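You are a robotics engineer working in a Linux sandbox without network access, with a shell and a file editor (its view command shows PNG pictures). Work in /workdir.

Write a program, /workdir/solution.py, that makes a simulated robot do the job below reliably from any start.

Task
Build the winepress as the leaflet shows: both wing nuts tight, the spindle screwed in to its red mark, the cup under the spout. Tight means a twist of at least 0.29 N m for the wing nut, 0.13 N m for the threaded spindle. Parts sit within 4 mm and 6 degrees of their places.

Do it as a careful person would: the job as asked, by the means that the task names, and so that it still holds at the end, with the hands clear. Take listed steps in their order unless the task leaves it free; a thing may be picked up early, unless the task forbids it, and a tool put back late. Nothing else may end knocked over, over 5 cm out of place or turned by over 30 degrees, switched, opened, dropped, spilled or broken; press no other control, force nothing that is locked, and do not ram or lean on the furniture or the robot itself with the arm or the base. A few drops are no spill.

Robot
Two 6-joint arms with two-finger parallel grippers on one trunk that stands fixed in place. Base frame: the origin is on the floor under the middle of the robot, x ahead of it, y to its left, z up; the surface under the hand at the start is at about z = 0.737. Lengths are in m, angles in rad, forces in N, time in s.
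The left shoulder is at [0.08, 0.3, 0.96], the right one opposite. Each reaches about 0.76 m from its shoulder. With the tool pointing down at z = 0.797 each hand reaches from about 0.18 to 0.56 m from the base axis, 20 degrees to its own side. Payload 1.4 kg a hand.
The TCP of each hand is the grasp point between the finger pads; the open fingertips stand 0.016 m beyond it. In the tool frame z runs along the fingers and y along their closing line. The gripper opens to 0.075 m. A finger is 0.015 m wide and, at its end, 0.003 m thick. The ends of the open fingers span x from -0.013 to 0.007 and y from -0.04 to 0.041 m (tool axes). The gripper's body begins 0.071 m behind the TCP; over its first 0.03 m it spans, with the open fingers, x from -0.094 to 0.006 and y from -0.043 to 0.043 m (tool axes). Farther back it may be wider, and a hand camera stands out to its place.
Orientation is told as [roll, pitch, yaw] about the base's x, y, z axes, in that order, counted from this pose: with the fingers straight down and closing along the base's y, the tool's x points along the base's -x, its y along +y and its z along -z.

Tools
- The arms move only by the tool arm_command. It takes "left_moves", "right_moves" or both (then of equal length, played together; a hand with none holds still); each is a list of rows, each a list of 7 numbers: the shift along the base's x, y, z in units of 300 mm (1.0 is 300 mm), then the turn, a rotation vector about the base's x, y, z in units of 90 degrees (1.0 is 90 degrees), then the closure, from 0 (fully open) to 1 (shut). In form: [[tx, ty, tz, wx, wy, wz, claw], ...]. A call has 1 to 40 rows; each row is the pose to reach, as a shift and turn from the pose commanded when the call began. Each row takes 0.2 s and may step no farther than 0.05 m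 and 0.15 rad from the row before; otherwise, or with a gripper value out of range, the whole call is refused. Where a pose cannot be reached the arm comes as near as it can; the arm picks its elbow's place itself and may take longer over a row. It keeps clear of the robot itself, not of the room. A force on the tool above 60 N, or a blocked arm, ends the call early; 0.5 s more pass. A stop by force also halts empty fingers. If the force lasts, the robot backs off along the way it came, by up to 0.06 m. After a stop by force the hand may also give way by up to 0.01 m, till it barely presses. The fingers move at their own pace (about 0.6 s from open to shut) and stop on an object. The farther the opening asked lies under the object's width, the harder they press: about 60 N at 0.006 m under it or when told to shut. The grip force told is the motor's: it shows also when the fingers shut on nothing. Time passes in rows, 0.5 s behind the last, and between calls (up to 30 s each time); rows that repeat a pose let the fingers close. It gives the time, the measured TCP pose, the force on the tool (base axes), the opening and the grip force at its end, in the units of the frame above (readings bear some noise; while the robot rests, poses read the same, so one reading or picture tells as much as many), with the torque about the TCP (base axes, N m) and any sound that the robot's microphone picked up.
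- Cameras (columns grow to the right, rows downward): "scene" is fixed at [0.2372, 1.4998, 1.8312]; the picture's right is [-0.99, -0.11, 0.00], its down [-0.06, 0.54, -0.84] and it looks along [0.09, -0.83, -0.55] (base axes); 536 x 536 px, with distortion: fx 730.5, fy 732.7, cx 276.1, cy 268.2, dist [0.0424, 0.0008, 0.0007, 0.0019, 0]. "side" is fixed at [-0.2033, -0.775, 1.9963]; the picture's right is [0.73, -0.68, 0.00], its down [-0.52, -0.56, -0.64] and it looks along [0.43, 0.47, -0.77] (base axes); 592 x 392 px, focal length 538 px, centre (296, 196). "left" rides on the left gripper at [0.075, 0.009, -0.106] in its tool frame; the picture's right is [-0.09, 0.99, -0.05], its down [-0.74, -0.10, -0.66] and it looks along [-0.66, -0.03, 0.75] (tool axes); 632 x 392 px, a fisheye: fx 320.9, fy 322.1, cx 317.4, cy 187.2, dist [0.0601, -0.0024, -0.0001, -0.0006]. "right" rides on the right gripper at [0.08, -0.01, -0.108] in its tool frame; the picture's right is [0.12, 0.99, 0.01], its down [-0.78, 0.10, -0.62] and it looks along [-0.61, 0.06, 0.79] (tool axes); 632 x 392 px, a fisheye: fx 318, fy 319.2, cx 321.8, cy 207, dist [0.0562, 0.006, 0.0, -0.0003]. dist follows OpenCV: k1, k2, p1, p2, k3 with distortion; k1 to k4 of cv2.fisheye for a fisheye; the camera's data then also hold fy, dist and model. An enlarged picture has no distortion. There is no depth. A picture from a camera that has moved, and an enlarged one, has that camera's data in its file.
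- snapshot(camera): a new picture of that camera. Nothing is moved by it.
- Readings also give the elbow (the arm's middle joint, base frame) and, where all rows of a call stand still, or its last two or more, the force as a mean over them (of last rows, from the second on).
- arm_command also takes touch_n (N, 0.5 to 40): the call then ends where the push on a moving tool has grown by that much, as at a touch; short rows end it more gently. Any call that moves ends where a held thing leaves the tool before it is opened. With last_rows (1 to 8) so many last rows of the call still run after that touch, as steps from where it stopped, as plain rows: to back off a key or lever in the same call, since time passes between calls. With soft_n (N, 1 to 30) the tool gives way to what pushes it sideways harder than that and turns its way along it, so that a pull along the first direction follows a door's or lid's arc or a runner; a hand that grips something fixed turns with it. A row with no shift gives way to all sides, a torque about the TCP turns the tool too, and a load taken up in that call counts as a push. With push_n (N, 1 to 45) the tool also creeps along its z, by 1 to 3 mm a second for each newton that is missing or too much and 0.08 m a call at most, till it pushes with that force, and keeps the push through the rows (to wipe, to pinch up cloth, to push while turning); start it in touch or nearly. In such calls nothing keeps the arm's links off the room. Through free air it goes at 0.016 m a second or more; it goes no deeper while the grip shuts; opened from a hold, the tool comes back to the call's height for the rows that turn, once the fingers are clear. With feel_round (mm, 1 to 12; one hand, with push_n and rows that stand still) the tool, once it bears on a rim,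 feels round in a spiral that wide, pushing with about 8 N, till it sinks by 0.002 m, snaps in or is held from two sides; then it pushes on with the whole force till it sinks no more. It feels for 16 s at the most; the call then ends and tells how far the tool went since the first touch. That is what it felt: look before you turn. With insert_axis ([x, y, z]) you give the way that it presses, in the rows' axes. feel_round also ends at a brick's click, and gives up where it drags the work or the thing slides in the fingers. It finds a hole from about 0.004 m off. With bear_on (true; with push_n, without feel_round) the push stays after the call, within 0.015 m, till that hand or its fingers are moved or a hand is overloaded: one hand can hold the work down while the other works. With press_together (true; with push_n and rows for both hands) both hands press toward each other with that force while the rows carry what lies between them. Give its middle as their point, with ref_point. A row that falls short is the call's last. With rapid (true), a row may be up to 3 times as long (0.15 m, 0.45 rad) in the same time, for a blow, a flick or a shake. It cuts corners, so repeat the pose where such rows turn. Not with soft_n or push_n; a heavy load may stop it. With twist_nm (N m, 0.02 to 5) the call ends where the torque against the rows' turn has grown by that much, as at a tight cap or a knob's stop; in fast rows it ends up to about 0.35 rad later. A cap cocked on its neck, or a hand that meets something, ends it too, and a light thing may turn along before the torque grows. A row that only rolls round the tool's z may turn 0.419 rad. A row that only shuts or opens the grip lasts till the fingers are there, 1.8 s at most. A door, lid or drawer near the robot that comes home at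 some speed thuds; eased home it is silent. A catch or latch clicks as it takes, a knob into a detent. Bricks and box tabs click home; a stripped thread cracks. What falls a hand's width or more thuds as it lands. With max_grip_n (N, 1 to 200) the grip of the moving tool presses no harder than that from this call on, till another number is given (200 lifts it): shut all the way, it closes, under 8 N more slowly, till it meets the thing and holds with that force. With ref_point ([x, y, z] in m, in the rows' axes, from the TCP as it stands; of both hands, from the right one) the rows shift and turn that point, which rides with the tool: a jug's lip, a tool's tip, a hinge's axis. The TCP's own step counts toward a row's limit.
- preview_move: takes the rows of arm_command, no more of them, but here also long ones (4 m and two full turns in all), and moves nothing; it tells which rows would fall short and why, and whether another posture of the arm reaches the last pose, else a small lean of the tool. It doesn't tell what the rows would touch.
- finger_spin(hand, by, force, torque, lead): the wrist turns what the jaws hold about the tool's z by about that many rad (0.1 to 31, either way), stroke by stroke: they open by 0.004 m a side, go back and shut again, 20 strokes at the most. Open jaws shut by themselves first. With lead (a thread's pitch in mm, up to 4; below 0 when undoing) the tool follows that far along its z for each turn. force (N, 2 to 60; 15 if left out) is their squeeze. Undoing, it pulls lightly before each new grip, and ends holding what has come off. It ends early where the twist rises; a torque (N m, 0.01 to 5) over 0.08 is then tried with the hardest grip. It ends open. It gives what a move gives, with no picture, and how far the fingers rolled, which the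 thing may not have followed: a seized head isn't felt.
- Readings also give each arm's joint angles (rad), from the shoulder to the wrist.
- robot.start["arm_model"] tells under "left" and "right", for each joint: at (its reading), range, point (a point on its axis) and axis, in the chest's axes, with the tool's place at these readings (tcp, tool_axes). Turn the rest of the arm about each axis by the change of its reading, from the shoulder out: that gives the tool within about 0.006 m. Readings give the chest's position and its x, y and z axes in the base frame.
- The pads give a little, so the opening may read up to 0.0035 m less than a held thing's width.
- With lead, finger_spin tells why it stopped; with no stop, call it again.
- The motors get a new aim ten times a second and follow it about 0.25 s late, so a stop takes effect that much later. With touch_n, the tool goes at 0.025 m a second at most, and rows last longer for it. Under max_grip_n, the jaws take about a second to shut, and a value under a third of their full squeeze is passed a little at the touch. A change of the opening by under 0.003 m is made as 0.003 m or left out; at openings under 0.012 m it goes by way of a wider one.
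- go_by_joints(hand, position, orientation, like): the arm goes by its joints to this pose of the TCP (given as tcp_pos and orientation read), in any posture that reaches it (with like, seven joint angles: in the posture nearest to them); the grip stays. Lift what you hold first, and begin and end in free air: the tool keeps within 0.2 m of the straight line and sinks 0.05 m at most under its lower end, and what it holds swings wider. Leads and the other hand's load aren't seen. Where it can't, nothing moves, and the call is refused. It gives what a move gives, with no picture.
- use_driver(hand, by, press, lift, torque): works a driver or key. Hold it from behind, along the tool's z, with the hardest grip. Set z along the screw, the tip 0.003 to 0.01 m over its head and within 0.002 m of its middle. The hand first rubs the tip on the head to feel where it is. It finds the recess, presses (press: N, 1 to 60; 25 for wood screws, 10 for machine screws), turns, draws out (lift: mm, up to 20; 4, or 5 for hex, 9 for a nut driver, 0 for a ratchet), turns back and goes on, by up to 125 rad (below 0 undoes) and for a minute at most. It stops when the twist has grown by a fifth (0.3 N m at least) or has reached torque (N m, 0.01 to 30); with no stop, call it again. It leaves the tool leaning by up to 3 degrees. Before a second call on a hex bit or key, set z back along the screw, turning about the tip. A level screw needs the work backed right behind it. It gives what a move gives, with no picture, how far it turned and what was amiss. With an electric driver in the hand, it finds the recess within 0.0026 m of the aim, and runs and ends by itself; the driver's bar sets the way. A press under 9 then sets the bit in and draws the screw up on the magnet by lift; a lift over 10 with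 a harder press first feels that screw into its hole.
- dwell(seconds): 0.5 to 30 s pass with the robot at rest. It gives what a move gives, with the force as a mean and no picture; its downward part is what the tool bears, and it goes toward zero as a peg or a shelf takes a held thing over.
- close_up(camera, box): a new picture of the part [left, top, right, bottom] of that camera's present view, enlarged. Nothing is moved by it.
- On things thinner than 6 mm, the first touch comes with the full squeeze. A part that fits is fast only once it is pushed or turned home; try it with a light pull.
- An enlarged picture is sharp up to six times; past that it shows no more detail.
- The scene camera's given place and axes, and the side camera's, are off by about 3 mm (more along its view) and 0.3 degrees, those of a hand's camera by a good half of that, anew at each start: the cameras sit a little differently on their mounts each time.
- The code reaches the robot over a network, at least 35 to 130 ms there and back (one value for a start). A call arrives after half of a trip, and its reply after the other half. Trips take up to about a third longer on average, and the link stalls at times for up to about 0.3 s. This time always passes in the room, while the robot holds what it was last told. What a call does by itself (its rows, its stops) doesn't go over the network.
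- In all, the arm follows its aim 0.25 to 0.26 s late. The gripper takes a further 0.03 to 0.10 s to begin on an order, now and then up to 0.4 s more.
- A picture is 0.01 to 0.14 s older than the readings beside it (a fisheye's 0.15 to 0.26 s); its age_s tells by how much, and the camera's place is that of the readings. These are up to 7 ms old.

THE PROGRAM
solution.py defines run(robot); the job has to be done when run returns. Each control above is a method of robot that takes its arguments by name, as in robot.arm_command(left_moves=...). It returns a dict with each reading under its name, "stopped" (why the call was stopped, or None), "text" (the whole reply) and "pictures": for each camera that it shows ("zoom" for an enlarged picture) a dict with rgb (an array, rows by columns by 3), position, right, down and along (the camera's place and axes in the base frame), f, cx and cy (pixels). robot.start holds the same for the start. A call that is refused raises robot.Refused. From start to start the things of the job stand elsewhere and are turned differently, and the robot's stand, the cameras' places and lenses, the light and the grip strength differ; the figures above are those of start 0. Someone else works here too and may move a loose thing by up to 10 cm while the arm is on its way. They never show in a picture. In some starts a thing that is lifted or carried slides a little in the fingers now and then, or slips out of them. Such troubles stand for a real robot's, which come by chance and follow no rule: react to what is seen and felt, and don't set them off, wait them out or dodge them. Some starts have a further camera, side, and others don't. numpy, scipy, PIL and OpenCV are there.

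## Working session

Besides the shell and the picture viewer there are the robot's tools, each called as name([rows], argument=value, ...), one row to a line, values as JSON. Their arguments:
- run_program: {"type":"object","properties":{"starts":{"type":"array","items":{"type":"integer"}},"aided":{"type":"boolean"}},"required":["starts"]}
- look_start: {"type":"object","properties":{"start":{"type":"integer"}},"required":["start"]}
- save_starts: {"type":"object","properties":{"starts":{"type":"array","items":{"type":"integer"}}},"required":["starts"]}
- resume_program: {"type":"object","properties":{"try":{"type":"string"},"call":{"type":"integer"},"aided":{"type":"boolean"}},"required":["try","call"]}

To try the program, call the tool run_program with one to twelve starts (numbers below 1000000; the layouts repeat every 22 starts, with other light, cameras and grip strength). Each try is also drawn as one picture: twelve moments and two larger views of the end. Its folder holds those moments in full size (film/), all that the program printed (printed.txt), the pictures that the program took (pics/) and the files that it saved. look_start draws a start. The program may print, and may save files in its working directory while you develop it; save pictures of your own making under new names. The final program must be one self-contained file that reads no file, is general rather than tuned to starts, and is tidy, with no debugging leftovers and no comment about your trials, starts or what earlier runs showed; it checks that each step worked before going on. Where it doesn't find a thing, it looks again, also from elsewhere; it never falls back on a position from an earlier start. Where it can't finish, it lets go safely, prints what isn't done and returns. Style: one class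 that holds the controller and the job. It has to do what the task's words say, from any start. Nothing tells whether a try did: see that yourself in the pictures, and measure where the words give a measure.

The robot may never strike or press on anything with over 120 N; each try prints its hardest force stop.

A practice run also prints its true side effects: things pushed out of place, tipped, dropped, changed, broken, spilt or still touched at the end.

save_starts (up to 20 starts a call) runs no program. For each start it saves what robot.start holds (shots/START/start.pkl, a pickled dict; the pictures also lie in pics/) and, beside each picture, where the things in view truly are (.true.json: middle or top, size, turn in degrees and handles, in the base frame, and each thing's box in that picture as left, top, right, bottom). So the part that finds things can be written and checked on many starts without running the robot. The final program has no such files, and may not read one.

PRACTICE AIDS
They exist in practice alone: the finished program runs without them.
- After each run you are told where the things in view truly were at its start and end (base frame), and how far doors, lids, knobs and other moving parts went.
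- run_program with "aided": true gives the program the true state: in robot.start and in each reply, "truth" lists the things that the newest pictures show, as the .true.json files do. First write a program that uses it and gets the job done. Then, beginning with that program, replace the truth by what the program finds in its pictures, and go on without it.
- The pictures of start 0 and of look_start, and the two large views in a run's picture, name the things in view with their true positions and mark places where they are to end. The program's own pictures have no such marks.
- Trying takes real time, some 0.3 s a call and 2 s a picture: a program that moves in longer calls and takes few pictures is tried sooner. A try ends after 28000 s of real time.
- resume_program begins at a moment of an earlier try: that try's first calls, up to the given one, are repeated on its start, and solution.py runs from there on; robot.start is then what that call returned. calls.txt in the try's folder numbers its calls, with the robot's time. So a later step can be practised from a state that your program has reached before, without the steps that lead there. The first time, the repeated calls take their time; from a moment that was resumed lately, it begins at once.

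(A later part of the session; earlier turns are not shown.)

```bash
cd /workdir && cat src/75_placing.py
```

```text
    # ------------------------------------------------------------ putting parts in place

    def watch(self, arm, points, tools):
        """Places the other arm's camera to see the points with this hand at its first pose, and clear of all of them."""
        other, middle, best = self.other(arm), np.mean(points, 0), (-math.inf, None)
        working, *swept = [arm.balls(arm.solve(tool), arm.opening) for tool in [*tools, arm.hand.pose]]
        own = unit((tools[0] @ arm.mount)[:3, 3] - middle)
        poses = [other.hand.pose] + [other.stance(middle, -other.side * azimuth * DEG, dip * DEG, far)
                                     for azimuth in range(0, 121, 15) for dip in range(6, 55, 12) for far in (0.32, 0.38, 0.45)]
        for hand in poses:
            camera, strain = hand @ other.mount, self.strain(other, [hand], other.opening)
            local, rays = carry(inv(camera), points), unit(points - camera[:3, 3])
            if strain < math.inf:
                scene = [thing for thing in self.things if thing is not arm.held] + [Body("hand", other.hand.shape, hand)]
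                seen = cast(scene, camera[:3, 3], rays)[0] > norm(local, axis=1) - 0.012
                seen &= other.camera.inside(other.camera.lens(local), 15)
                seen &= np.all(norm(np.cross(rays[:, None], working[:, :3] - camera[:3, 3]), axis=-1) > working[:, 3], 1)
                joints = other.solve(hand)
                apart = min(other.apart(np.vstack([working, *swept]), joints) - 0.09,
                            self.gaps(other.balls(joints, other.opening)).min(), 0.03)
                score = (3 * seen.mean() + norm(np.cross(own, rays[0])) - 0.3 * strain + 60 * apart
                         - 2 * norm(local[0]) + 0.5 * (hand is poses[0]))
                best = max(best, (score, hand), key=lambda entry: entry[0])
        if best[1] is not poses[0]:
            self.travel(other, best[1])
            self.get_bearings(other)

    def inspect(self, arm, doubts, reach=0.004, sure=0.42):
        """Fits a part at the press, and what else is in doubt, to enlarged views from both hands; tells how well."""
        part = next(iter(doubts))
        views = [self.shoot(each, part.middle - 0.01 * UP, part.radius + 0.025) for each in (arm, self.other(arm))]
        marks = [thing for thing in self.fitted("foot ring") + self.fitted("beam") + [self.press] if thing not in doubts]
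        return self.look(views, doubts, marks, reach, sure)

    def line_up(self, arm, gate, onward):
        """Brings the held part, by sight, to just above a frame on its path; tells whether it got near."""
        part, base = arm.held, gate.parent
        within = 0.7 * MM + 0.005 * part.radius
        for attempt in range(6):
            doubts = {part: self.in_hand(arm, 0.25 if attempt else 0.6)}
            if base is not self.press:
                doubts[base] = level_spread(base, 0.5, 0.3, 0.05)
            if self.inspect(arm, doubts, 0.003 if attempt else 0.006) < 0.25:
                raise Failed(f"the {part.name} is not seen in the hand")
            goal = shifted(gate.pose, 0.003 * UP)
            error = offset(part.pose, goal)
            self.note("line up", tw(error))
            tools = [self.hand_for(arm, frame) for frame in (goal, shifted(onward.pose, 0.004 * UP))]
            if norm(error[3:]) > 0.5 or not all(self.feasible(arm, tool, 0.0055) for tool in tools):
                raise Failed(f"the {part.name} has turned in the fingers")
            miss = math.hypot(*error[:2], 0.4 * error[2], 0.5 * part.radius * norm(error[3:]))
            if miss < within * (1 + 0.15 * attempt):
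                break
            if error[2] > 0.003 and norm(error[:2]) > 0.002:  # too low to go sideways
                self.settle(arm, shifted(arm.hand.pose, error[2] * UP), 2 * MM, 2)
            self.settle(arm, tools[0], 0.8 * within)
        return miss < 0.005

    def seek(self, arm, gate):
        """Lowers the held part past a frame at which it may catch, feeling about if it does; tells whether it passed."""
        part = arm.held
        aim = self.hand_for(arm, shifted(gate.pose, -0.0065 * UP))
        self.slide(arm, aim, 0.0015)
        for attempt in range(7):
            if attempt % 2 or 0.004 < gate.at[2] - part.at[2] < 0.0052:
                self.inspect(arm, {part: self.in_hand(arm, 0.4)})
            error = part.at - gate.at
            self.note("seek", tw(offset(gate.pose, part.pose)), arm.force)
            if error[2] < -0.004 or norm(error[:2]) > 0.0035:
                return error[2] < -0.004
            aim = shifted(aim, -0.6 * error * [1, 1, 0] - 0.0005 * UP)
            self.wiggle(arm, aim, 2 * attempt)
        return False

    def ease(self, arm, gate):
        """Sets a part that has tipped in the fingers and jams upright again, and wiggles it on toward a frame."""
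        tool = self.hand_for(arm, gate.pose)
        if self.feasible(arm, shifted(tool, 0.004 * UP)):
            self.slide(arm, tool, 0.002)
            self.wiggle(arm, tool, 0)
            self.inspect(arm, {arm.held: self.in_hand(arm, 0.4)})

    def misplacement(self, part, seat):
        """The shift and turn from a seat to a part, less the turns that do not matter."""
        yaw = heading((inv(seat.pose) @ part.pose)[:3, 0])
        return offset(seat.pose, part.pose @ turn(z=wrap(yaw, PI) * (part.name in ("foot ring", "beam")) - yaw))

    def sits(self, part, seat, aside=3.2, above=2.5):
        """Whether a part is at its seat, or at most so many millimetres beside and above it."""
        error = self.misplacement(part, seat)
        self.note("seat", tw(error)) if norm(error[:3]) < 0.03 else None
        return norm(error[:2]) < aside * MM and -0.01 < error[2] < above * MM and norm(error[3:]) < 5.5 * DEG

    def nearly_at(self, part, frame, within):
        """Whether a part is so near to a frame of its path that it can go there straight."""
        error = self.misplacement(part, frame)
        return norm(error[:2]) + part.radius * norm(error[3:]) < within and abs(error[2]) < within / 3

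    def lower(self, arm, path):
        """Takes the held part from above its path down to its seat at the path's end."""
        part, seat, above = arm.held, path[-1], arm.grip.above
        loose, threaded = part.name in LOOSE_FITS, part.name in THREADS
        # A part that fits loosely is lined up once more and set down lightly, for a push would make it skid.
        heights = max(above - 1, 1.2) - np.array([1, 0]) if loose else [above - 4]
        path = path[:-1] + [Body("gate", None, shifted(seat.local, z * MM * UP), seat.parent) for z in heights]
        above = FOOT_HEIGHT - 2 if part.name == "plate" else above + (2.6 if loose or threaded else 4.5)
        for attempt in range(6):
            for gate, onward in zip(path, path[1:]):
                drop = gate.at[2] - onward.at[2]
                if not self.line_up(arm, gate, onward) or drop > 0.004 and not self.seek(arm, gate):
                    break
                short = 0.0 if onward is path[-1] else 0.003 + 0.05 * drop
                tool = self.hand_for(arm, shifted(onward.pose, short * UP))
                self.slide(arm, tool, 0.003 + 0.04 * drop)
            else:
                self.settle(arm, tool, 1.3 * MM, 2 * loose)
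                self.inspect(arm, {part: self.in_hand(arm, 0.4)})
                if part.name == "stave" and not self.sits(part, seat, 5, above):
                    self.ease(arm, onward)
                    above = max(above, min(above + 2.5, 9))  # from there it drops home by itself
                aside = LOOSE_FITS[part.name] + 0.3 * attempt if loose else 5
                if self.sits(part, seat, aside, above) and (not threaded or self.start_thread(arm, seat)):
                    return
            path = path[path.index(gate):]
            self.slide(arm, self.hand_for(arm, shifted(gate.pose, (0.005 if drop > 0 else 0.003) * UP)), 0.003)
        raise Failed(f"the {part.name} does not go into its place")

    def put(self, arm, path):
        """Puts the held part into the press along a path of frames, lets go and sees that it sits."""
        part, seat, threaded = arm.held, path[-1], arm.held.name in THREADS
        afar = not self.nearly_at(part, path[0], 0.036)
        start = self.hand_for(arm, shifted(path[0].pose, 0.014 * UP)) if afar else arm.hand.pose
        end = self.hand_for(arm, shifted(seat.pose, arm.grip.above * MM * UP))
        tools = [start, end, swung(end, seat.at, -FIRST_TURN * threaded)]
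        if afar:
            if not all(self.feasible(arm, tool) for tool in tools):
                raise Failed(f"the {part.name} sits askew in the fingers")
            self.travel(arm, start)
        skin, droop = part.skin(path[0].pose), arm.droop
        self.watch(arm, np.r_[[path[0].at], skin[::len(skin) // 12 + 1]], tools)
        try:
            self.lower(arm, path)
        except Failed:
            arm.droop = droop
            self.play(arm, [arm.joints] * 2)
            if not arm.held:
                self.back_off(arm)
                raise
            # A plate that is through the top ring stays, for it would take the ring along on its way out.
            if part.name != "plate" or part.at[2] > self.fitted("top ring")[0].at[2] - 0.01:
                self.slide(arm, start, 0.006)
                raise
        if threaded:
            part.attach(self.press)
            self.release(arm, 15)
        else:
            self.release(arm, 8 if part.name == "cup" else 4)
            part.local = shifted(part.pose, (seat.at - part.at) * UP)
            if self.inspect(arm, {part: spread(2, 2)}, 0.006) < 0.3 or not self.sits(part, seat):
                raise Failed(f"the {part.name} does not sit in its place")

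    def retake(self, part, path):
        """Takes hold of a loosely fitting part that stands nearly on its path; returns the move and the rest of the path."""
        rest = next((path[k:] for k in reversed(range(len(path))) if self.nearly_at(part, path[k], 0.023)), [])
        if not rest or part.name not in LOOSE_FITS or any(arm.held for arm in self.arms):
            return None
        part.parent, part.local = None, nudged(rest[0].pose, self.misplacement(part, rest[0]))
        ways = self.ways_to_hold(part, [part.pose, rest[-1].pose], True)
        move = min([Move(strain, *way, part, part.pose @ spin, spin) for way, (strain, spin) in ways.items()], default=None)
        if move:
            self.pick(move, 0.003)
        return move and (move, rest)
```

```bash
cd /workdir && cat src/70_handling.py
```

```text
    # ------------------------------------------------------------ choosing how to hold a part

    def ways_to_hold(self, part, path, seated=False, among=None, as_held=False):
        """For each arm and grip that can take the part through the poses of a path: the least strain, and the part's turn."""
        found, saved = {}, (part.parent, part.local)
        threaded = seated and part.name in THREADS
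        for angle in np.linspace(0, 2 * PI, 24 if threaded else TURNS.get(part.name, 2), endpoint=False):
            frames = [frame @ turn(z=angle) for frame in path]
            part.parent, part.local = None, frames[-1]
            for arm, grip in itertools.product(self.arms, GRIPS[part.name]) if among is None else among:
                stages = frames[:-1] + [shifted(frames[-1], seated * grip.above * MM * UP)]
                stages += [frames[-1] @ turn(z=swing) for swing in (0.08, -FIRST_TURN)] * threaded
                holds = [inv(saved[1])] if as_held else [grip.tool(self.scale, pivot) for pivot in sorted({0, seated * grip.pivot})]
                tools = [stage @ hold for hold in holds for stage in stages]
                strain = self.strain(arm, tools, grip.opening(self.scale, 3 if seated else 4.5), [part] * seated)
                strain += grip.cost + 0.4 * self.mishaps[arm, grip]
                if strain < found.get((arm, grip), [math.inf])[0]:
                    found[arm, grip] = strain, turn(z=angle)
        part.parent, part.local = saved
        return found

    def ways_to_lift(self, part, frame, among=None):
        return self.ways_to_hold(part, [shifted(frame, 0.025 * UP), frame], among=among)

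    def ways_to_seat(self, part, path, held_by=None):
        among = held_by and [(held_by, held_by.grip)]
        return self.ways_to_hold(part, [shifted(path[0].pose, 0.01 * UP), path[-1].pose], True, among, bool(held_by))

    def plan(self, parts, ends):
        """The easiest move that takes one of the parts to its seat in one of the ways that serve there."""
        return min([Move(strain + ends[way][0], *way, part, part.pose @ spin, ends[way][1]) for part in parts
                    for way, (strain, spin) in self.ways_to_lift(part, part.pose, ends).items()], default=Move())

    def free_spots(self, part, like, lean=0.0):
        """Random poses in which the part could be laid on the table: as is usual or as in the given one, but for a lean."""
        flats = list(rests(part.name, self.scale, True))
        if part.name != "stave":
            flats = [flats[0], min(flats, key=lambda rest: abs(rest[2, 2] - like[2, 2]))]
        points = np.c_[self.random.uniform(self.bounds[0] + 0.035, [0.1, self.bounds[1, 1]], (1500, 2)), np.zeros(1500)]
        for point in carry(self.press.pose, points):
            first, second = [turn(z=angle) for angle in self.random.uniform(0, 2 * PI, 2)]
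            frame = pose(point) @ first @ turn(x=lean) @ second @ self.random.choice(flats)
            skin = part.skin(frame)
            if (abs(point[1]) < 0.5 and carry(inv(self.press.pose), skin)[:, 0].min() > self.bounds[0, 0]
                    and self.gaps(skin, [part, self.table]).min() > 0.018):
                yield shifted(frame, bool(lean) * (point[2] - skin[:, 2].min()) * UP)

    def some(self, ways):
        """A few of each arm's ways to hold a part, drawn by lot; the easier ones more often."""
        drawn = sorted(ways, key=lambda way: ways[way][0] ** 2 * self.random.random())
        return [way for arm in self.arms for way in [way for way in drawn if way[0] is arm][:5]]

    def stopover(self, part, starts, ends):
        """A move that lays the part down elsewhere; at best where it can be taken up in one of the ways of the ends."""
        moves, serving = [], 0
        for spot in itertools.islice(self.free_spots(part, part.pose), 1200 // TURNS.get(part.name, 2)):
            onward = [strain + ends[way][0] for way, (strain, _) in self.ways_to_lift(part, spot, self.some(ends)).items()]
            for way, (strain, spin) in self.ways_to_lift(part, spot, self.some(starts) * bool(onward or not serving)).items():
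                cost = strain + starts[way][0] + min(onward, default=20) + 2 * norm(spot[:3, 3] - part.at)
                moves.append(Move(cost, *way, part, part.pose @ starts[way][1], spot @ spin))
                serving += bool(onward)
            if serving > 40:
                break
        return min(moves, default=Move())

    def handover(self, part, starts, ends):
        """A move that holds the part up for the other arm to take it over in one of the ways of the ends."""
        moves = []
        for _ in range(800 // TURNS.get(part.name, 2)):
            spot = pose(self.random.uniform((0.35, -0.3, 0.9), (0.6, 0.3, 1.05))) @ turn(z=self.random.uniform(0, 2 * PI))
            if self.gaps(part.skin(spot), [part]).min() < 0.04:
                continue
            gives, takes = [self.ways_to_lift(part, spot, self.some(ways)) for ways in (starts, ends)]
            for give, take in itertools.product(gives, takes):
                first, second = [way[0].solve(spot @ ways[way][1] @ way[1].tool(self.scale)) for way, ways in ((give, gives), (take, takes))]
                apart = give[0].apart(take[0].balls(second, 0.04), first) if give[0] is not take[0] else 0
                if apart > 0.035:
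                    cost = starts[give][0] + gives[give][0] + takes[take][0] + ends[take][0] + 0.1 / apart
                    then = Move(cost, *take, part, spot @ takes[take][1], ends[take][1])
                    moves.append(Move(cost, *give, part, part.pose @ starts[give][1], spot @ gives[give][1], then))
        return min(moves, default=Move())

    def detour(self, part, ends):
        """The easiest move after which a part that cannot go straight to its seat can be held anew."""
        exact, rough = [list(itertools.product(self.arms, grips)) for grips in (GRIPS[part.name], rough_grips(part))]
        starts, move = self.ways_to_lift(part, part.pose, exact + rough), Move()
        for enough in np.linspace(3.5, 9, 12):
            if starts and ends and move.strain > enough:
                move = min(move, self.stopover(part, starts, ends))
                if move.strain > 6 and "ring" in part.name:
                    move = min(move, self.handover(part, starts, ends))
        if starts and ends and move.strain > 20:  # it takes two stops: the first is where new grips open up
            fresh = {way: [9 + 3 * all(arm is not way[0] for arm, _ in ends)] for way in exact if way not in starts}
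            move = min(move, *[self.stopover(part, starts, fresh) for _ in range(2)])
        return move

    # ------------------------------------------------------------ taking parts up and laying them down

    def in_hand(self, arm, loose=1.0):
        """Covariance of the held part's pose between the fingers."""
        pivot = np.clip(0.2 / arm.held.radius, 3, 10)
        return spread(np.array([2, 1.5, 2]) * loose, np.array([0.4, 1, 0.4]) * pivot * loose, inv(arm.held.local) @ pose(0.008 * UP))

    def sight(self, arm, part, doubt):
        """Finds a part, with what it stands in, within some millimetres of where it was last seen."""
        base, doubts = part.parent if part.parent in self.things else part, {part: spread(0.3, 0.8)}
        group, views, other = [base] + [thing for thing in self.things if thing.parent is base], [self.shoot(arm)], self.other(arm)
        if other.held:
            doubts[part] = self.in_hand(other, doubt / 5)
            views.append(self.shoot(other))
        elif base is not self.press:
            doubts[base] = level_spread(base, doubt, doubt / len(group) ** 0.5)
        marks, was = [thing for thing in self.things if thing in (self.press, *group) and thing not in doubts], part.middle
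        if self.look(views, doubts, marks, doubt * MM, 0.55) < 0.42 - 0.05 * min(2, self.missed(part)):
            self.misses.append((part.name, part.middle))
            part.attach(other.hand if other.held else None)
            raise Failed(f"the {part.name} is not where it was")
        if norm(part.middle - was) > 0.022:
            raise Failed(f"the {part.name} has been moved")

    def way_in(self, arm, tool):
        """The direction from which the hand comes to a pose: from behind and above, more steeply where room is short."""
        ways = [unit(UP - share * tool[:3, 2]) for share in (1, 0.6, 0.3, 0)]
        return next((way for way in ways if self.strain(arm, [shifted(tool, 0.05 * way)], arm.opening) < math.inf), ways[0])

    def pick(self, move, lift=0.03):
        """Takes a part up and sees how it sits in the hand."""
        arm, grip, part = move.arm, move.grip, move.part
        part.local = part.local @ turn(z=heading((inv(part.pose) @ move.start)[:3, 0]))
        arm.grip, tool = grip, grip.tool(self.scale)
        openings = [grip.opening(self.scale, spare) for spare in (grip.spare, 6, 5, 4)]
        roomy = (wide for wide in openings if self.strain(arm, [part.pose @ tool], wide + MM, [part]) < math.inf)
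        self.set_jaws(arm, next(roomy, openings[-1]))
        self.note("jaws", round((arm.opening - openings[0]) / MM)) if arm.opening < openings[0] - 1.5 * MM else None
        back = self.way_in(arm, part.pose @ tool)
        self.travel(arm, shifted(part.pose @ tool, 0.05 * back))
        self.sight(arm, part, 5)
        self.settle(arm, shifted(part.pose @ tool, 0.025 * back), 2 * MM, 1)
        self.sight(arm, part, 2.5)
        goal = part.pose @ tool
        lowered = carry(goal, arm.hand.shape.corners * MM) - np.arange(0.25, 12, 0.5)[:, None, None] * MM * UP
        spare = 0.5 * MM * np.cumprod(self.gaps(lowered, [part]).min(1) > 0).sum()
        if grip.sink:  # the fingers' lowest corners go down to what the part lies on, right under the point that is gripped
            lean = np.clip(7 * goal[2, 0], -3.5, 3.5) * MM * unit(goal[:3, 0] * [1, 1, 0])
            goal = shifted(goal, lean - min(spare - 1.5 * MM, grip.sink * MM) * UP)
        self.settle(arm, goal, 1.2 * MM, 3, touching=grip.sink > 0)
        if norm(arm.lag) > 0.005:
            raise Failed(f"the fingers do not get around the {part.name}")
        if spare < grip.sink * MM:
            self.slide(arm, shifted(goal, -3 * MM * UP), 0.002)
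        local = inv(arm.hand.pose) @ part.pose
        exact = grip.rough is None
        self.open(arm, exact * grip.width * self.scale - 0.01)
        self.note("closed", round(arm.opening / MM, 1), round(grip.width * self.scale / MM, 1), tw(offset(arm.hand.pose, part.pose @ tool)))
        if not (-4.5 * MM < arm.opening - grip.width * self.scale < 4.5 * MM if exact else arm.grips):
            raise Failed(f"the {part.name} is not properly between the fingers")
        slotted = part.name == "stave" and part.parent is self.press
        part.parent, part.local, arm.held, arm.lay = arm.hand, local, part, move.start
        if self.other(arm).held:
            self.release(self.other(arm), 8)
            self.rest(self.other(arm))
        if slotted:
            self.draw_out(arm)
        else:
            self.slide(arm, shifted(arm.hand.pose, lift * UP), 0.007)
        arm.trim(0.6)
        if exact and self.look([self.shoot(arm)], {part: self.in_hand(arm)}, reach=0.008) < 0.3:
            raise Failed(f"the {part.name} is not seen in the hand")
        self.note("in hand", tw(offset(np.eye(4), part.local @ tool)))

    def wiggle(self, arm, tool, phase, rise=0.0):
        """Takes the held part once round a small circle about a pose of the hand, turning it to and fro."""
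        axis, swing = carry(tool, arm.held.local[:3, 3]), min(0.0018 / arm.held.radius, 0.05)
        tools = [shifted(swung(tool, axis, swing * math.sin(angle + phase)), rot(angle * UP) @ [0.0015, 0, rise * angle / (2 * PI)])
                 for angle in np.linspace(0, 2 * PI, 8)]
        self.play(arm, map(arm.solve, tools + [shifted(tool, rise * UP)]))

    def draw_out(self, arm):
        """Wiggles the held stave out of its slot; if the foot ring comes along, both are set down again."""
        stave, foot, start = arm.held, self.fitted("foot ring")[0], arm.hand.pose
        for turns in range(4):
            self.wiggle(arm, shifted(start, 0.004 * turns * UP), 2 * turns, 0.004)
        self.slide(arm, shifted(start, 0.028 * UP), 0.005)
        if self.inspect(arm, {foot: level_spread(foot, 0.5, 0.3, 0.05)}) < 0.3:
            self.slide(arm, start, 0.003)
            self.release(arm)
            stave.parent, stave.local = self.press, inv(self.press.pose) @ arm.lay
            raise Failed("the stave sticks in its slot")

    def hand_for(self, arm, frame):
        """The hand's pose that puts the held part at the frame."""
        return frame @ inv(arm.held.local)

    def release(self, arm, spare=4):
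        """Lets go of the held part and backs off."""
        if norm(arm.lag) > 0.002:  # the arm first stops pressing
            self.play(arm, [arm.joints])
        if arm.held.parent is arm.hand:
            arm.held.attach(None)
        opening, arm.held, arm.grip = arm.grip.opening(self.scale, spare), None, None
        self.open(arm, opening)
        self.back_off(arm)

    def back_off(self, arm):
        self.slide(arm, shifted(arm.hand.pose, 0.025 * unit(UP - arm.hand.pose[:3, 2])), 0.008)

    def touchdown(self, arm, frame):
        """The hand's pose that sets the held part on the table at a frame, as nearly as its turn in the fingers allows."""
        planned, part = frame @ arm.grip.tool(self.scale), arm.held
        for share in (1, 0.75, 0.5, 0.25, 0):
            tool = nudged(planned, share * offset(planned, self.hand_for(arm, frame)))
            tool = shifted(tool, (self.table.at[2] - part.skin(tool @ part.local)[:, 2].min()) * UP)
            if self.feasible(arm, tool):
                return tool
        return planned

    def lay_down(self, arm, frame):
        """Lays the held part on the table."""
        part = arm.held
        self.travel(arm, shifted(self.touchdown(arm, frame), 0.025 * UP))
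        self.look([self.shoot(arm)], {part: self.in_hand(arm, 0.6)} if arm.grip.rough is None else {}, [self.press])
        tool = self.touchdown(arm, frame)
        self.settle(arm, shifted(tool, 0.008 * UP), 1.5 * MM, 2)
        self.slide(arm, shifted(tool, -0.004 * UP), 0.002)
        self.release(arm, 8)
        part.local = shifted(frame, (part.at - frame[:3, 3]) * [1, 1, 0])

    def lay_aside(self, arm):
        """Lays the held part back where it lay, or else nearby.

        If its grip does not let it lie flat, it stays in the hand for another try; after that it is laid down edge first."""
        part = arm.held
        back = [arm.lay] * int(part.skin(arm.lay)[:, 2].min() < self.table.at[2] + 0.003)
        for lean in (0, 9 * DEG, 16 * DEG, 22 * DEG)[:self.mishaps[arm, arm.grip]]:
            ways = ((spot, self.ways_to_lift(part, spot, [(arm, arm.grip)]))
                    for spot in itertools.chain(back, self.free_spots(part, arm.lay, lean)))
            moves = (Move(strain + 3 * norm(spot[:3, 3] - part.at), end=spot @ spin)
                     for spot, way in ways for strain, spin in way.values())
            move = min(itertools.islice(moves, 30), default=None)
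            if move:
                self.lay_down(arm, move.end)
                break

    def draw_near(self, ring):
        """Hooks the fingertips into a ring that cannot be gripped where it lies, and draws it toward the robot."""
        moves = []
        for arm, tilt, roll, slant in itertools.product(self.arms, range(36, 61, 4), (-1, -0.5, 0, 0.5, 1), np.linspace(-0.8, 0.8, 9)):
            azimuth = heading(ring.at - arm.base)
            way = -rot((azimuth + slant) * UP)[:, 0]
            tip = ring.point(ring.shape.high * UP) + 36 * self.scale * way + 0.003 * UP
            tool = tool_pose(tip, azimuth, tilt * DEG) @ pose(-0.016 * UP) @ turn(z=roll)
            skin = np.vstack([ring.skin(shifted(ring.pose, far * way)) for far in (0.025, 0.05)])
            room = self.gaps(skin, [ring, self.table]).min()
            strain = self.strain(arm, [shifted(tool, far * way - 0.008 * UP) for far in (0, 0.05)], 0, [ring])
            moves.append(Move(strain + 2 * abs(slant) + 0.03 * tilt - 150 * min(room, 0.015), arm, start=tool, end=shifted(tool, 0.055 * way)))
        move = min(moves)
        if move.strain == math.inf:
            raise Failed(f"the {ring.name} is out of reach")
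        self.set_jaws(move.arm, 0)
        self.travel(move.arm, shifted(move.start @ pose(-0.02 * UP), 0.02 * UP))
        self.sight(move.arm, ring, 5)
        self.settle(move.arm, move.start, 2 * MM, 2)
        for tool, height in ((move.start, -0.011), (move.end, -0.011), (move.end, 0.02)):
            self.slide(move.arm, shifted(tool, height * UP), 0.005)
        ring.local = shifted(ring.local, 0.9 * (move.end - move.start)[:3, 3])

    def loose(self, name):
        """The parts of that name that are next in line: strays on the press, then those in the rack, then other strays."""
        parts = [part for part in self.named(name) if part.parent is not self.press or name not in COUNTS]
        if not parts:
            raise Failed(f"no {name} is found")
        return ([part for part in parts if norm((part.middle - self.press.at)[:2]) < 0.11]
                or [part for part in parts if part.parent] or parts)

    def fetch(self, parts, path):
        """Takes up one of the parts in a way that serves for its path into the press, if need be by way of other places."""
        name, ends = parts[0].name, self.ways_to_seat(parts[0], path)
        for arm in self.arms:
            if arm.held and (arm, arm.grip) in ends:
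                return Move(0, arm, arm.grip, arm.held, end=ends[arm, arm.grip][1])
        if name in ROUGH and not parts[0].parent:
            parts = [self.look_closer(self.plan(parts, ends).part or parts[0])]
        for stops in range(5):
            move, detour = self.plan(parts, ends), Move()
            if move.strain > 3.5 + 3 * stops:
                detour = next((each for each in (self.detour(part, ends) for part in parts) if each.arm), detour)
            self.note("plan", name, *[f"{m.strain:.1f} {m.arm.name} {m.grip.azimuth} {m.grip.tilt} {m.grip.above};" if m.arm else "-;" for m in (move, detour)])
            if move < detour:
                self.pick(move)
                for _, spin in self.ways_to_seat(move.part, path, move.arm).values():
                    move.end = spin
                return move
            if detour.then:
                self.pick(detour)
                self.travel(detour.arm, self.hand_for(detour.arm, detour.end))
                self.look([self.shoot(detour.arm)], {detour.part: self.in_hand(detour.arm)}, [self.press])
                self.settle(detour.arm, self.hand_for(detour.arm, detour.end), 2 * MM, 2)
                self.pick(detour.then)
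                return detour.then
            if detour.arm:
                self.pick(detour)
                self.lay_down(detour.arm, detour.end)
            elif ends and "ring" in name:
                self.draw_near(parts[0])
            else:
                break
            parts = [self.look_closer(detour.part or parts[0])]
        self.daring = min(self.daring + 0.1, 0.3)
        raise Failed(f"no way to take the {name} to its place")
```

```bash
cd /workdir && cat src/45_grips.py src/80_screwing.py; grep -n "wing nut" -A8 src/20_parts.py | head -40
```

```text
# ---------------------------------------------------------------- ways to hold the parts (millimetres and degrees)

@dataclasses.dataclass(eq=False)
class Grip:
    """A point of a part that lies between the pads, and the direction of the fingers."""
    at: tuple
    azimuth: float
    tilt: float
    width: float
    depth: float = 8  # of the point, from the fingers' ends
    spare: float = 8  # room on each side while the jaws are open
    cost: float = 0
    sink: float = 0  # so much deeper the fingers go where there is room
    above: float = 0  # so far above its seat the part is let go
    pivot: float = 0  # by so much the part may tip between the pads
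    rough: np.ndarray = None  # for a grip in which the part may turn: the level frame in which the direction counts

    def tool(self, scale, pivot=0.0):
        """The hand's pose in the part's frame."""
        frame = pose(np.array(self.at) * scale, self.rough)
        return frame @ tool_pose((0, 0, 0), self.azimuth * DEG, (self.tilt - pivot) * DEG) @ pose((self.depth - 16) * MM * UP)

    def opening(self, scale, spare=None):
        return min(self.width * scale + 2 * (spare or self.spare) * MM, FULL_OPENING)


def wall_grips(radius, width, angles, lowest, pivot):
    """Grips across a round wall; the fingers reach down to the lowest height."""
    return [Grip((radius * math.cos(angle * DEG), radius * math.sin(angle * DEG),
                  lowest + 8 * math.cos(tilt * DEG) + 6 * abs(math.sin(tilt * DEG))), angle + way, tilt, width,
                 above=1.5, pivot=pivot) for angle in angles for way in (90, -90) for tilt in TILTS]


TILTS = (-30, -15, 0, 15, 25, 32, 38, 43, 48, 53, 58, 64, 70, 76)
GRIPS = {
    "foot ring": wall_grips(57.4, 22.3, range(36, 145, 18), 3.5, 4),
    "top ring": wall_grips(57.4, 22.1, [0], 3.5, 0),
    "stave": [Grip((0, 0, 65), azimuth, tilt, width, 11, 6, cost) for tilt in TILTS
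              for azimuth, width, cost in ((0, 10, 0.0), (90, 26, 0.1))]
             + [Grip((-7, 0, 66), 0, tilt, 10, 7, 6, 0.4) for tilt in TILTS[6:]]
             + [Grip((-9, 0, 66), 0, tilt, 10, 5, 6, 0.5) for tilt in (70, 76, 80)]
             + [Grip((0, 0, 73), 90, tilt, 26, 6, 6, 1.2, above=8) for tilt in TILTS[4:]]
             + [Grip((0, 0, 65), 90, tilt, 26, 0, 6, 0.7, sink=7) for tilt in range(54, 100, 8)],
    "plate": [Grip((0, 0, 49), 0, tilt, 25.8, above=1.5) for tilt in TILTS]
             + [Grip((0, 0, 52), 0, tilt, 25.8, 6, cost=0.06 * above, above=above) for tilt in TILTS[5:11] for above in (6, 10, 14)],
    "beam": [Grip((0, 0, 15.5 + 5 * math.cos(tilt * DEG) + 6 * abs(math.sin(tilt * DEG))), azimuth, tilt, 26.6, 5)
             for azimuth in range(0, 180, 15) for tilt in TILTS],
    "wing nut": [Grip((0, 0, 16.4), 90, tilt, 41.6, 0, sink=7, pivot=max(0, 9 - abs(tilt - 76) / 2))
                 for tilt in (-25, 0, 25, *range(40, 150, 8))],
    "spindle": [Grip((0, 0, 45), 90, tilt, 11.7, 3, sink=7) for tilt in range(54, 140, 8)],
    "cup": [Grip((0, 0, 26), 0, tilt, 50.5, 12, above=1.5) for tilt in TILTS]
           + [Grip((0, y, 37), 0, tilt, 3, 3, cost=0.6, above=1.5) for y in (23.8, -23.8) for tilt in TILTS[5:12]],
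}

# For moving a part about the table: a point of it, its width there, and the azimuths in which the fingers meet it squarely.
ROUGH = {"wing nut": [((0, 0, 14.5), 41.6, (90, 270)), ((14, 0, 12), 26, (0, 180)), ((-14, 0, 12), 26, (0, 180))],
         "spindle": [((0, 0, 62), 24, (90, 270)), ((20, 0, HANDLE_Z), 20, (0, 180)), ((-20, 0, HANDLE_Z), 20, (0, 180))],
         "stave": [((0, 0, 37.5), 40, (70, 110, 250, 290))]}


def rough_grips(part):
    """Grips from all sides on a part as it lies now."""
    level = (inv(part.pose) @ turn(z=heading(np.cross(UP, part.pose[:3, 2]) + 0.3 * part.pose[:3, 0])))[:3, :3]
    return [Grip(at, azimuth + skew, tilt, width, 0, cost=0.4 + abs(skew) / 20, sink=8, rough=level)
            for at, width, azimuths in ROUGH.get(part.name, []) for azimuth in azimuths
            for skew in (0, -22, 22) for tilt in (0, 18, 32, 40, 46)]


# In how many turns about its axis a part is alike.
TURNS = {"top ring": 24, "plate": 24, "cup": 24}
# These parts are not centred by their seats; they are let go within so many millimetres of the middle.
LOOSE_FITS = {"foot ring": 1.8, "top ring": 1.8, "plate": 2.7, "cup": 1.8}
FIRST_TURN = 70 * DEG  # by this much a thread has taken


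@dataclasses.dataclass
class Thread:
    """How a part is screwed home: its pitch (mm), the twists (N m) that it needs and that it gets, and the holds on it.

    A hold is a height on the part and its width there; the holds take turns every quarter of the way round."""
    pitch: float
    needed: float
    twist: float
    holds: list
    tilts: tuple  # of the fingers, at which they clear the rest of the part

    def opening(self, scale):
        """Of the jaws, while they go back round the part."""
        return min(self.holds[-1][1] * scale + 0.028, FULL_OPENING)


THREADS = {"wing nut": Thread(1.25, 0.29, 0.46, [(11.5, 16), (16, 41.6)], (70, 78, 62, 54)),
           "spindle": Thread(3.0, 0.13, 0.24, [(40, 11.7)], (86, 92, 82))}
    # ------------------------------------------------------------ screwing

    def circle(self, arm, tool, axis, first, last, pace=0.1):
        """Swings a hand pose about the upright through a point, from one angle to another."""
        angles = np.linspace(first, last, int(abs(last - first) / pace) + 2)[1:]
        self.play(arm, [arm.solve(swung(tool, axis, angle)) for angle in angles])

    def start_thread(self, arm, seat):
        """Turns the held part under a light push; tells whether it then holds against a light pull, and else lifts it off."""
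        part = arm.held
        tool = self.hand_for(arm, shifted(seat.pose, -0.003 * UP))
        end, highest = -FIRST_TURN, max(part.at[2], seat.at[2] + 0.001) + 0.0013
        while end > -2.0 and self.strain(arm, [swung(tool, seat.at, end - 0.1)], arm.opening, [part]) < 2:
            end -= 0.1
        self.circle(arm, tool, seat.at, 0, end, 0.08)
        self.slide(arm, shifted(swung(tool, seat.at, end), 0.009 * UP), 0.002)
        self.inspect(arm, {part: self.in_hand(arm, 0.4)})
        self.note("thread", round(end / DEG), round((part.at[2] - seat.at[2]) / MM, 1), arm.force)
        if part.at[2] < highest and norm((part.at - seat.at)[:2]) < 0.004:
            self.slide(arm, swung(tool, seat.at, end), 0.002)
            return True
        tool = shifted(tool, 0.015 * UP)
        self.slide(arm, swung(tool, seat.at, end), 0.002)
        self.circle(arm, tool, seat.at, end, 0)
        return False

    def hold_on(self, part, height, azimuth, tilt):
        """The hand's pose with the fingers on both sides of an upright part's axis."""
        return tool_pose(part.point((0, 0, height)), azimuth, tilt * DEG) @ pose(-0.01 * UP)

    def sweep(self, part, seat):
        """The arm, the tilt and a wide span of azimuths in which a hand can go round the part, all its way down."""
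        best, thread = (0.0,), THREADS[part.name]
        for arm, tilt in itertools.product(self.arms, thread.tilts):
            worth = 0.0
            for azimuth in heading(part.at - arm.base) + np.arange(-65, 66, 5) * DEG:
                tool = self.hold_on(part, thread.holds[0][0], azimuth, tilt)
                strain = self.strain(arm, [tool, shifted(tool, seat.at - part.at)], thread.opening(self.scale), [part])
                first = first if worth else azimuth
                worth = worth + 1 - 0.2 * strain - 0.08 * thread.tilts.index(tilt) if strain < 2.5 else 0.0
                best = max(best, (worth, arm, tilt, first, azimuth), key=lambda entry: entry[0])
        if not best[0]:
            self.daring = min(self.daring + 0.1, 0.3)
            raise Failed(f"no room to turn the {part.name}")
        _, arm, tilt, low, high = best
        spare = max(0.0, high - low - 1.85) / 2
        return arm, tilt, low + spare, high - spare

    def stroke(self, arm, seat, tool, angle, stride, limit):
        """Turns the gripped part clockwise by the angle, at most a stride at a time, until a twist is felt; returns the last felt."""
        turned, twist = 0.0, 0.0
        self.twists = []  # dev
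        while turned < angle and twist < limit and arm.grips:
            step = min(angle - turned, max(2 * DEG, stride * (1 - twist / limit)))
            self.circle(arm, tool, seat.at, -turned, -turned - step, 0.03 + 0.1 * step)
            turned += step + 1e-9
            twist = (arm.torque + np.cross(arm.hand.at - seat.at, arm.force))[2]
            self.twists.append(round(100 * twist))  # dev
        return twist

    def regrip(self, arm, part, seat, tool, tilt, low, high):
        """Goes back round the part with open jaws and takes a new hold; returns the hand's pose and whether the hold is good."""
        holds, wings = THREADS[part.name].holds, heading(part.pose[:3, 0])
        quarters = math.floor((high + 0.1 - wings) / (PI / 2))
        azimuth = wings + quarters * PI / 2
        if len(holds) == 1 or azimuth < low + 0.3:
            quarters, azimuth = quarters + 1, high
        self.circle(arm, self.hold_on(part, holds[-1][0] + 2, 0, tilt), seat.at, heading(tool[:3, 2]), azimuth, 0.12)
        self.find_on_thread(arm, part)
        skew = wrap(heading(part.pose[:3, 0]) - wings, PI) * (len(holds) > 1)
        height, width = holds[quarters % len(holds)]
        if abs(skew) > 0.25:
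            return self.hold_on(part, height, azimuth, tilt), False
        tool = self.hold_on(part, height, min(azimuth + skew, high + 0.1), tilt)
        self.settle(arm, tool, 2 * MM, 2)
        self.open(arm, width * self.scale - 0.012)
        return tool, bool(arm.grips)

    def on_thread(self, part, top):
        """Whether a part stands upright in line with a thread, at most a little above its top."""
        error = self.misplacement(part, top)
        return norm(error[:2]) < 0.007 and -0.035 < error[2] < 0.001 and part.radius * norm(error[3:]) < 0.006

    def find_on_thread(self, arm, part):
        """Sees how far a part is screwed down and how it is turned."""
        if self.inspect(arm, {part: spread([0.05, 0.05, 0.8], [0.1, 0.1, 10])}, 0.006, 0.5) < 0.3:
            part.attach(None)
            raise Failed(f"the {part.name} is no longer seen on its thread")

    def tighten(self, part, seat):
        """Screws a part whose thread has taken down to its seat, stroke by stroke, and tightens it."""
        thread, idling, firm = THREADS[part.name], [0.03], 0
        part.attach(self.press)
        part.local = seat.local @ pose((part.at - seat.at) * UP) @ turn(z=heading(part.local[:3, 0]))
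        arm, tilt, low, high = self.sweep(part, seat)
        self.note("sweep", arm.name, tilt, round(low / DEG), round(high / DEG))
        tools = [self.hold_on(part, thread.holds[-1][0] + 2, azimuth, tilt) for azimuth in np.linspace(high, low, 4)]
        tool, wide = tools[-1], thread.opening(self.scale)
        self.set_jaws(arm, wide)
        self.watch(arm, part.skin(part.pose), tools + [tool @ pose(-0.03 * UP)])
        self.travel(arm, tool @ pose(-0.025 * UP))
        self.find_on_thread(arm, part)
        self.slide(arm, tool, 0.006)
        for _ in range(60):
            tool, good = self.regrip(arm, part, seat, tool, tilt, low, high)
            before = heading(arm.hand.pose[:3, 2])
            height, idle = part.at[2] - seat.at[2], np.median(idling)
            home = height < 0.002
            stride = 4 * DEG if firm else thread.twist / 0.04 * DEG if home else 1.0
            pushed = shifted(tool, -0.005 * (height > 0.0045) * UP)  # a thread that has barely taken could climb off
            twist = self.stroke(arm, seat, pushed, wrap(heading(tool[:3, 2]) - low) * good, stride, idle + thread.twist) - idle
            turned = wrap(heading(arm.hand.pose[:3, 2]) - before)
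            self.note("stroke", round((part.at - seat.at)[2] / MM, 1), round(arm.opening / MM, 1), round(turned / DEG), *self.twists)
            tool = swung(tool, seat.at, turned)
            self.open(arm, wide)
            firm = firm + 1 if home and twist > 1.25 * thread.needed else firm * (turned > -0.6)
            turned = min(0.0, turned + 0.3 * twist)  # the pads give
            part.local = part.local @ turn(z=turned) @ pose(turned / (2 * PI) * thread.pitch * MM * UP)
            if firm > 3 or firm > 1 and twist > thread.twist:
                self.slide(arm, shifted(tool @ pose(-0.03 * UP), 0.005 * UP), 0.008)
                self.tight.append(part)
                return
            idling += [idle + twist] * (good and not home)
        raise Failed(f"the {part.name} does not get tight")
62:    "press": press_shape(), "foot ring": foot_shape(), "wing nut": nut_shape(), "spindle": spindle_shape(),
63-    "stave": Shape([box("beech", 13, 5, (0.4, STAVE_LENGTH - 0.4))]),
64-    "rack": Shape([box("rack", 55, 112, (0, 20))],
65-                  [box("rack", 14, 6, (0, 14), pose(place), **TOP_RIM) for place in RACK_PLACES]),
66-    "full rack": Shape([box("rack", 55, 112, (0, 20))]
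67-                       + [box("beech", 13, 5, (0, STAVE_LENGTH), pose(place), **TOP_RIM) for place in RACK_PLACES]),
68-    "top ring": Shape([rod("red", 68.5, (0, 15.2))], [rod("red", 46.4, (0, 15.2))]),
69-    "plate": Shape([rod("beech", 43.9, (0, 15.5)), rod("steel", 12.9, (15.5, 58))]),
70-    "beam": Shape([box("red", 107.9, 13.9, (0, 13.6)), rod("brass", 13.3, (13.6, 23.8))],
--
80:COUNTS = {"stave": 10, "wing nut": 2}
81-
82-# How a part may be tipped (degrees about x and y) as it lies on the table, and over how much of a turn to look for it.
83:TIPPED = {"wing nut": [(98, 0), (116, 0), (0, 0)], "spindle": [(87.3, 0)], "stave": [(90, 0), (0, 90), (0, 0)],
84-          "block": [(0, 0), (90, 0)]}
85-FALLEN = {"beam": [(90, 0)], "cup": [(87, 0)], "plate": [(126, 0)]}
86:PERIOD = {"press": PI / 2, "leaflet": PI / 2, "top ring": 0, "plate": 0, "cup": 0, "wing nut": 2 * PI, "spindle": 2 * PI}
87-
88-
89-def rests(name, scale, fallen=False):
90-    """The poses in which a part may lie on the table with its middle over the origin."""
91-    for x, y in TIPPED.get(name, [(0, 0)]) + FALLEN.get(name, []) * fallen:
92-        frame = turn(x * DEG, y * DEG)
93-        middle = carry(frame, SHAPES[name].middle) * (name != "leaflet")
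94-        yield shifted(frame, -scale * np.r_[middle[:2], carry(frame, SHAPES[name].corners)[:, 2].min()])
```

```bash
cd /workdir && grep -n "def nut_shape" -A10 src/20_parts.py; for s in 71 74; do echo "=== $s"; grep -v "^   leg" runs/054_start$s/log.txt | awk '/## set the beam/{f=1} f' | grep -v "^stroke\|^  look\|^line up" | cut -c1-200 | head -60; done
```

```text
49:def nut_shape():
50-    wing = [(6.5, 4), (14.2, 6), (20.8, 14), (20.8, 18.8), (18, 22), (13, 21.5), (6.5, 12)]
51-    wings = [Solid("brass", wing, wing, -2, 2, turn(z=angle) @ turn(x=PI / 2)) for angle in (0, PI)]
52-    return Shape([rod("brass", (8.8, 7), (0, 12.5))] + wings, [rod("brass", 4.1, (0, 12.5))])
53-
54-
55-def spindle_shape():
56-    return Shape([rod("steel", 5.85, (0, RED_MARK), rims=(True, False)), rod("mark", 6, (RED_MARK, 29.8)),
57-                  rod("steel", 5.85, (29.8, 85), **NO_RIMS), rod("steel", 10, (85, 101.3)),
58-                  rod("black", 5.8, (-28.2, 28.2), pose((0, 0, HANDLE_Z)) @ turn(y=PI / 2))])
59-
=== 71
## set the beam real 1298: call 707 t=915.2
wing nut 1.5 0 [0.332, -0.241, 0.736]; plan wing nut 2.6 right 90 72 0; -;
closed 40.9 42.0 [-0.7 0.4 -4.6|0.1 -0.5 -0.4]
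  [720 stopped in row 6 (right hand): the held thing left the tool; =m]
Trying to tighten the left wing nut: the wing nut slipped out of the fingers.
## FAIL: call 720 t=937.1
66 63 66 62 66 59 51 53 68 57 66 54 64 61 55 block 1.57 0 [0.356, -0.39, 0.747]; wing nut 1.41 0 [0.326, 0.061, 0.736]; wing nut 1.45 0.69 [0.327, -0.244, 0.74]; spindle 1.14 0.71 [0.345, -0.448, 0.73
wing nut 1.51 0 [0.327, -0.244, 0.74]; plan wing nut 1.2 left 90 48 0; -;
closed 40.9 42.0 [-2.7 0.2 -7.3|0.1 -0.2 0.1]
in hand [-3.6 -0.1 -8.9|-0.1 7.7 -1.0]
seek [-0.0 1.0 -2.7|0.2 0.1 0.1] [-1.8  1.   3.3]
seek [-0.1 0.3 -2.7|-0.6 0.1 0.1] [-2.   1.4 -0.3]
seek [-0.9 0.2 -5.5|-0.8 0.3 1.0] [-0.3  0.   1.1]
seat [0.1 -0.2 -0.1|0.3 -0.2 0.0]
thread -93 -0.2 [-2.2 -1.3 -6.9]
sweep left 70 -76 30
  [1081 left hand out of reach, approached as far as the arm can: row 1 (row 1: the arm can't take that pose from this posture; short by 0.0 m and 0.052 rad)]
## tighten the left wing nut real 1906: call 1082 t=1460.4
wing nut 1.29 0 [0.325, 0.06, 0.736]; plan wing nut 1.6 right 90 88 0; -;
closed 40.7 42.0 [0.3 2.9 -4.7|-0.6 -0.3 0.2]
in hand [2.7 -2.3 -5.0|-7.8 -6.6 -0.4]
  [1099 heard: thud, thud stopped in row 10 (right hand): the held thing left the tool; =m]
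travel: the wing nut slipped out of the fingers
Trying to tighten the right wing nut: the wing nut slipped out of the fingers.
## FAIL: call 1099 t=1494.2
66 62 60 42 69 57 52 49 66 64 63 50 62 57 54 53 block 1.57 0 [0.356, -0.389, 0.747]; spindle 1.12 0.66 [0.345, -0.446, 0.737]; cup 1.38 0 [0.33, -0.106, 0.75]; Trying to tighten the right wing nut: no
## FAIL: call 1125 t=1535.2
67 56 63 64 58 62 50 56 72 58 62 54 63 59 56 54 block 1.55 0 [0.356, -0.389, 0.747]; spindle 1.08 0.76 [0.345, -0.446, 0.737]; cup 1.3 0 [0.33, -0.106, 0.75]; Trying to tighten the right wing nut: no 
## FAIL: call 1151 t=1601.7
67 62 67 54 70 62 50 54 65 56 64 54 60 57 54 51 block 1.55 0 [0.356, -0.389, 0.747]; spindle 1.1 0.54 [0.345, -0.446, 0.737]; cup 1.27 0.21 [0.33, -0.106, 0.75]; Trying to tighten the right wing nut: 
## FAIL: call 1176 t=1667.1
67 61 63 57 68 53 52 44 66 56 65 54 61 55 58 61 block 1.56 0 [0.356, -0.389, 0.747]; spindle 1.11 0.65 [0.345, -0.446, 0.737]; cup 1.17 0.32 [0.33, -0.106, 0.749]; Trying to tighten the right wing nut
## FAIL: call 1202 t=1734.8
66 58 68 56 62 64 54 51 68 56 62 53 65 60 56 56 block 1.57 0 [0.356, -0.39, 0.747]; spindle 1.11 0.67 [0.345, -0.446, 0.737]; cup 1.27 0.15 [0.331, -0.105, 0.75]; Trying to tighten the right wing nut:
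## FAIL: call 1228 t=1802.0
67 60 63 56 70 68 53 58 61 57 64 54 64 59 52 52 block 1.58 0 [0.356, -0.389, 0.747]; spindle 1.09 0.79 [0.346, -0.446, 0.737]; cup 1.33 0 [0.33, -0.106, 0.75]; Trying to tighten the right wing nut: no
## FAIL: call 1254 t=1869.5
66 66 66 58 67 69 50 53 63 64 65 56 62 54 53 56 block 1.56 0 [0.356, -0.389, 0.747]; spindle 1.08 0.77 [0.345, -0.446, 0.737]; cup 1.29 0.19 [0.33, -0.106, 0.75]; Trying to tighten the right wing nut:
## FAIL: call 1279 t=1934.2
Not done: tighten the right wing nut, screw in the spindle, set the cup, keep the top ring centred, look over the finished press.
=== 74
## set the beam real 1659: call 851 t=1158.8
wing nut 1.51 0 [0.463, -0.47, 0.738]; plan wing nut -; 4.5 right 90 32 0;
closed 43.2 44.5 [3.1 0.6 -5.9|-0.4 0.6 0.0]
in hand [1.1 -0.6 -4.2|0.1 0.1 0.2]
wing nut 1.46 0 [0.389, -0.166, 0.737]; plan wing nut 3.8 left 90 80 0; -;
closed 43.2 44.5 [-5.0 -1.7 -2.6|0.4 -1.0 -0.0]
in hand [-1.3 -0.1 -2.3|-0.4 -8.2 -1.6]
seek [0.2 -0.5 -6.1|-0.4 0.3 0.1] [ 0.  -1.   1.6]
seat [0.1 -0.8 0.7|-3.7 0.1 0.0]
thread -93 -0.8 [ 2.9 -1.3 -4.6]
sweep left 70 -71 35
## tighten the left wing nut real 2161: call 1195 t=1667.0
wing nut 1.49 0 [0.448, -0.168, 0.738]; plan wing nut -; 3.3 right 90 18 0;
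closed 43.2 44.5 [1.0 0.4 -4.9|-0.2 0.1 -0.1]
in hand [0.7 0.5 -4.6|-0.1 0.0 -0.2]
wing nut 1.12 0 [0.535, -0.296, 0.738]; plan wing nut 1.3 right 90 96 0; -;
Trying to tighten the right wing nut: the wing nut is not where it was.
## FAIL: call 1225 t=1723.5
69 59 53 63 66 66 48 64 65 69 62 59 64 60 60 61 block 1.48 0 [0.435, -0.396, 0.75]; wing nut 0.99 0.92 [0.536, -0.297, 0.738]; spindle 1.36 0 [0.478, -0.323, 0.739]; cup 1.34 0.24 [0.387, 0.02, 0.753]
wing nut 0.96 0.0 [0.535, -0.297, 0.738]; plan wing nut 1.4 right 90 88 0; -;
closed 42.8 44.5 [-2.2 -2.1 -5.7|0.5 -0.5 0.3]
in hand [0.6 2.3 -4.0|8.2 -0.1 1.2]
  [1268 heard: thud stopped in row 16 (right hand): the held thing left the tool; =m]
travel: the wing nut slipped out of the fingers
Trying to tighten the right wing nut: the wing nut slipped out of the fingers.
## FAIL: call 1268 t=1831.4
70 55 59 61 66 68 58 64 63 69 58 61 64 62 58 60 block 1.33 0 [0.435, -0.396, 0.75]; wing nut 1.32 0.12 [0.821, -0.087, 0.737]; spindle 1.3 0 [0.479, -0.323, 0.739]; cup 1.37 0 [0.386, 0.019, 0.753]; T
## FAIL: call 1294 t=1873.3
69 58 58 66 66 62 57 60 59 70 63 58 64 63 56 62 block 1.58 0 [0.435, -0.396, 0.75]; wing nut 1.14 0 [0.82, -0.087, 0.737]; spindle 1.38 0 [0.478, -0.323, 0.739]; cup 1.29 0.0 [0.386, 0.02, 0.753]; Try
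## FAIL: call 1320 t=1928.8
67 54 63 64 65 68 54 65 61 66 58 58 62 60 55 62 block 1.52 0 [0.435, -0.396, 0.75]; wing nut 0.86 0.25 [0.821, -0.088, 0.737]; spindle 1.23 0.0 [0.479, -0.323, 0.739]; cup 1.33 0 [0.385, 0.019, 0.753]
## FAIL: call 1345 t=1983.8
67 60 64 64 64 70 61 67 60 68 64 61 65 61 52 63 block 1.55 0 [0.435, -0.396, 0.75]; wing nut 0.99 1.25 [0.596, 0.124, 0.957]; spindle 1.23 0.0 [0.479, -0.322, 0.739]; cup 1.33 0 [0.386, 0.02, 0.753]; 
wing nut 0.95 0.58 [0.597, 0.124, 0.956]; plan wing nut 2.8 left 90 72 0; -;
closed 43.6 44.5 [-5.3 -0.3 -6.1|-0.6 0.1 0.1]
in hand [-4.6 -0.4 -6.7|-2.4 -2.2 -0.1]
  [1385 stopped in row 4 (left hand): the held thing left the tool; =m]
travel: the wing nut slipped out of the fingers
Trying to tighten the right wing nut: the wing nut slipped out of the fingers.
## FAIL: call 1385 t=2108.2
68 60 60 57 59 67 55 64 62 60 61 61 63 61 59 62 block 1.53 0 [0.435, -0.396, 0.75]; wing nut 0.94 1.27 [0.595, 0.125, 0.958]; spindle 1.18 0.0 [0.478, -0.323, 0.739]; cup 1.36 0 [0.386, 0.02, 0.753]; 
wing nut 0.9 0.68 [0.595, 0.125, 0.957]; plan wing nut 3.3 left 90 72 0; -;
closed 43.2 44.5 [-5.6 -0.2 -6.6|-0.2 -0.2 0.1]
in hand [-1.1 -0.0 -6.3|-1.0 -15.6 0.4]
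Trying to tighten the right wing nut: the wing nut sits askew in the fingers.
## FAIL: call 1424 t=2204.2
  [1426 stopped in row 4 (left hand): the held thing left the tool; =m]
travel: the wing nut slipped out of the fingers
Trying to tighten the right wing nut: the wing nut slipped out of the fingers.
## FAIL: call 1426 t=2208.4
Not done: tighten the right wing nut, screw in the spindle, set the cup, keep the top ring centred, look over the finished press.
```

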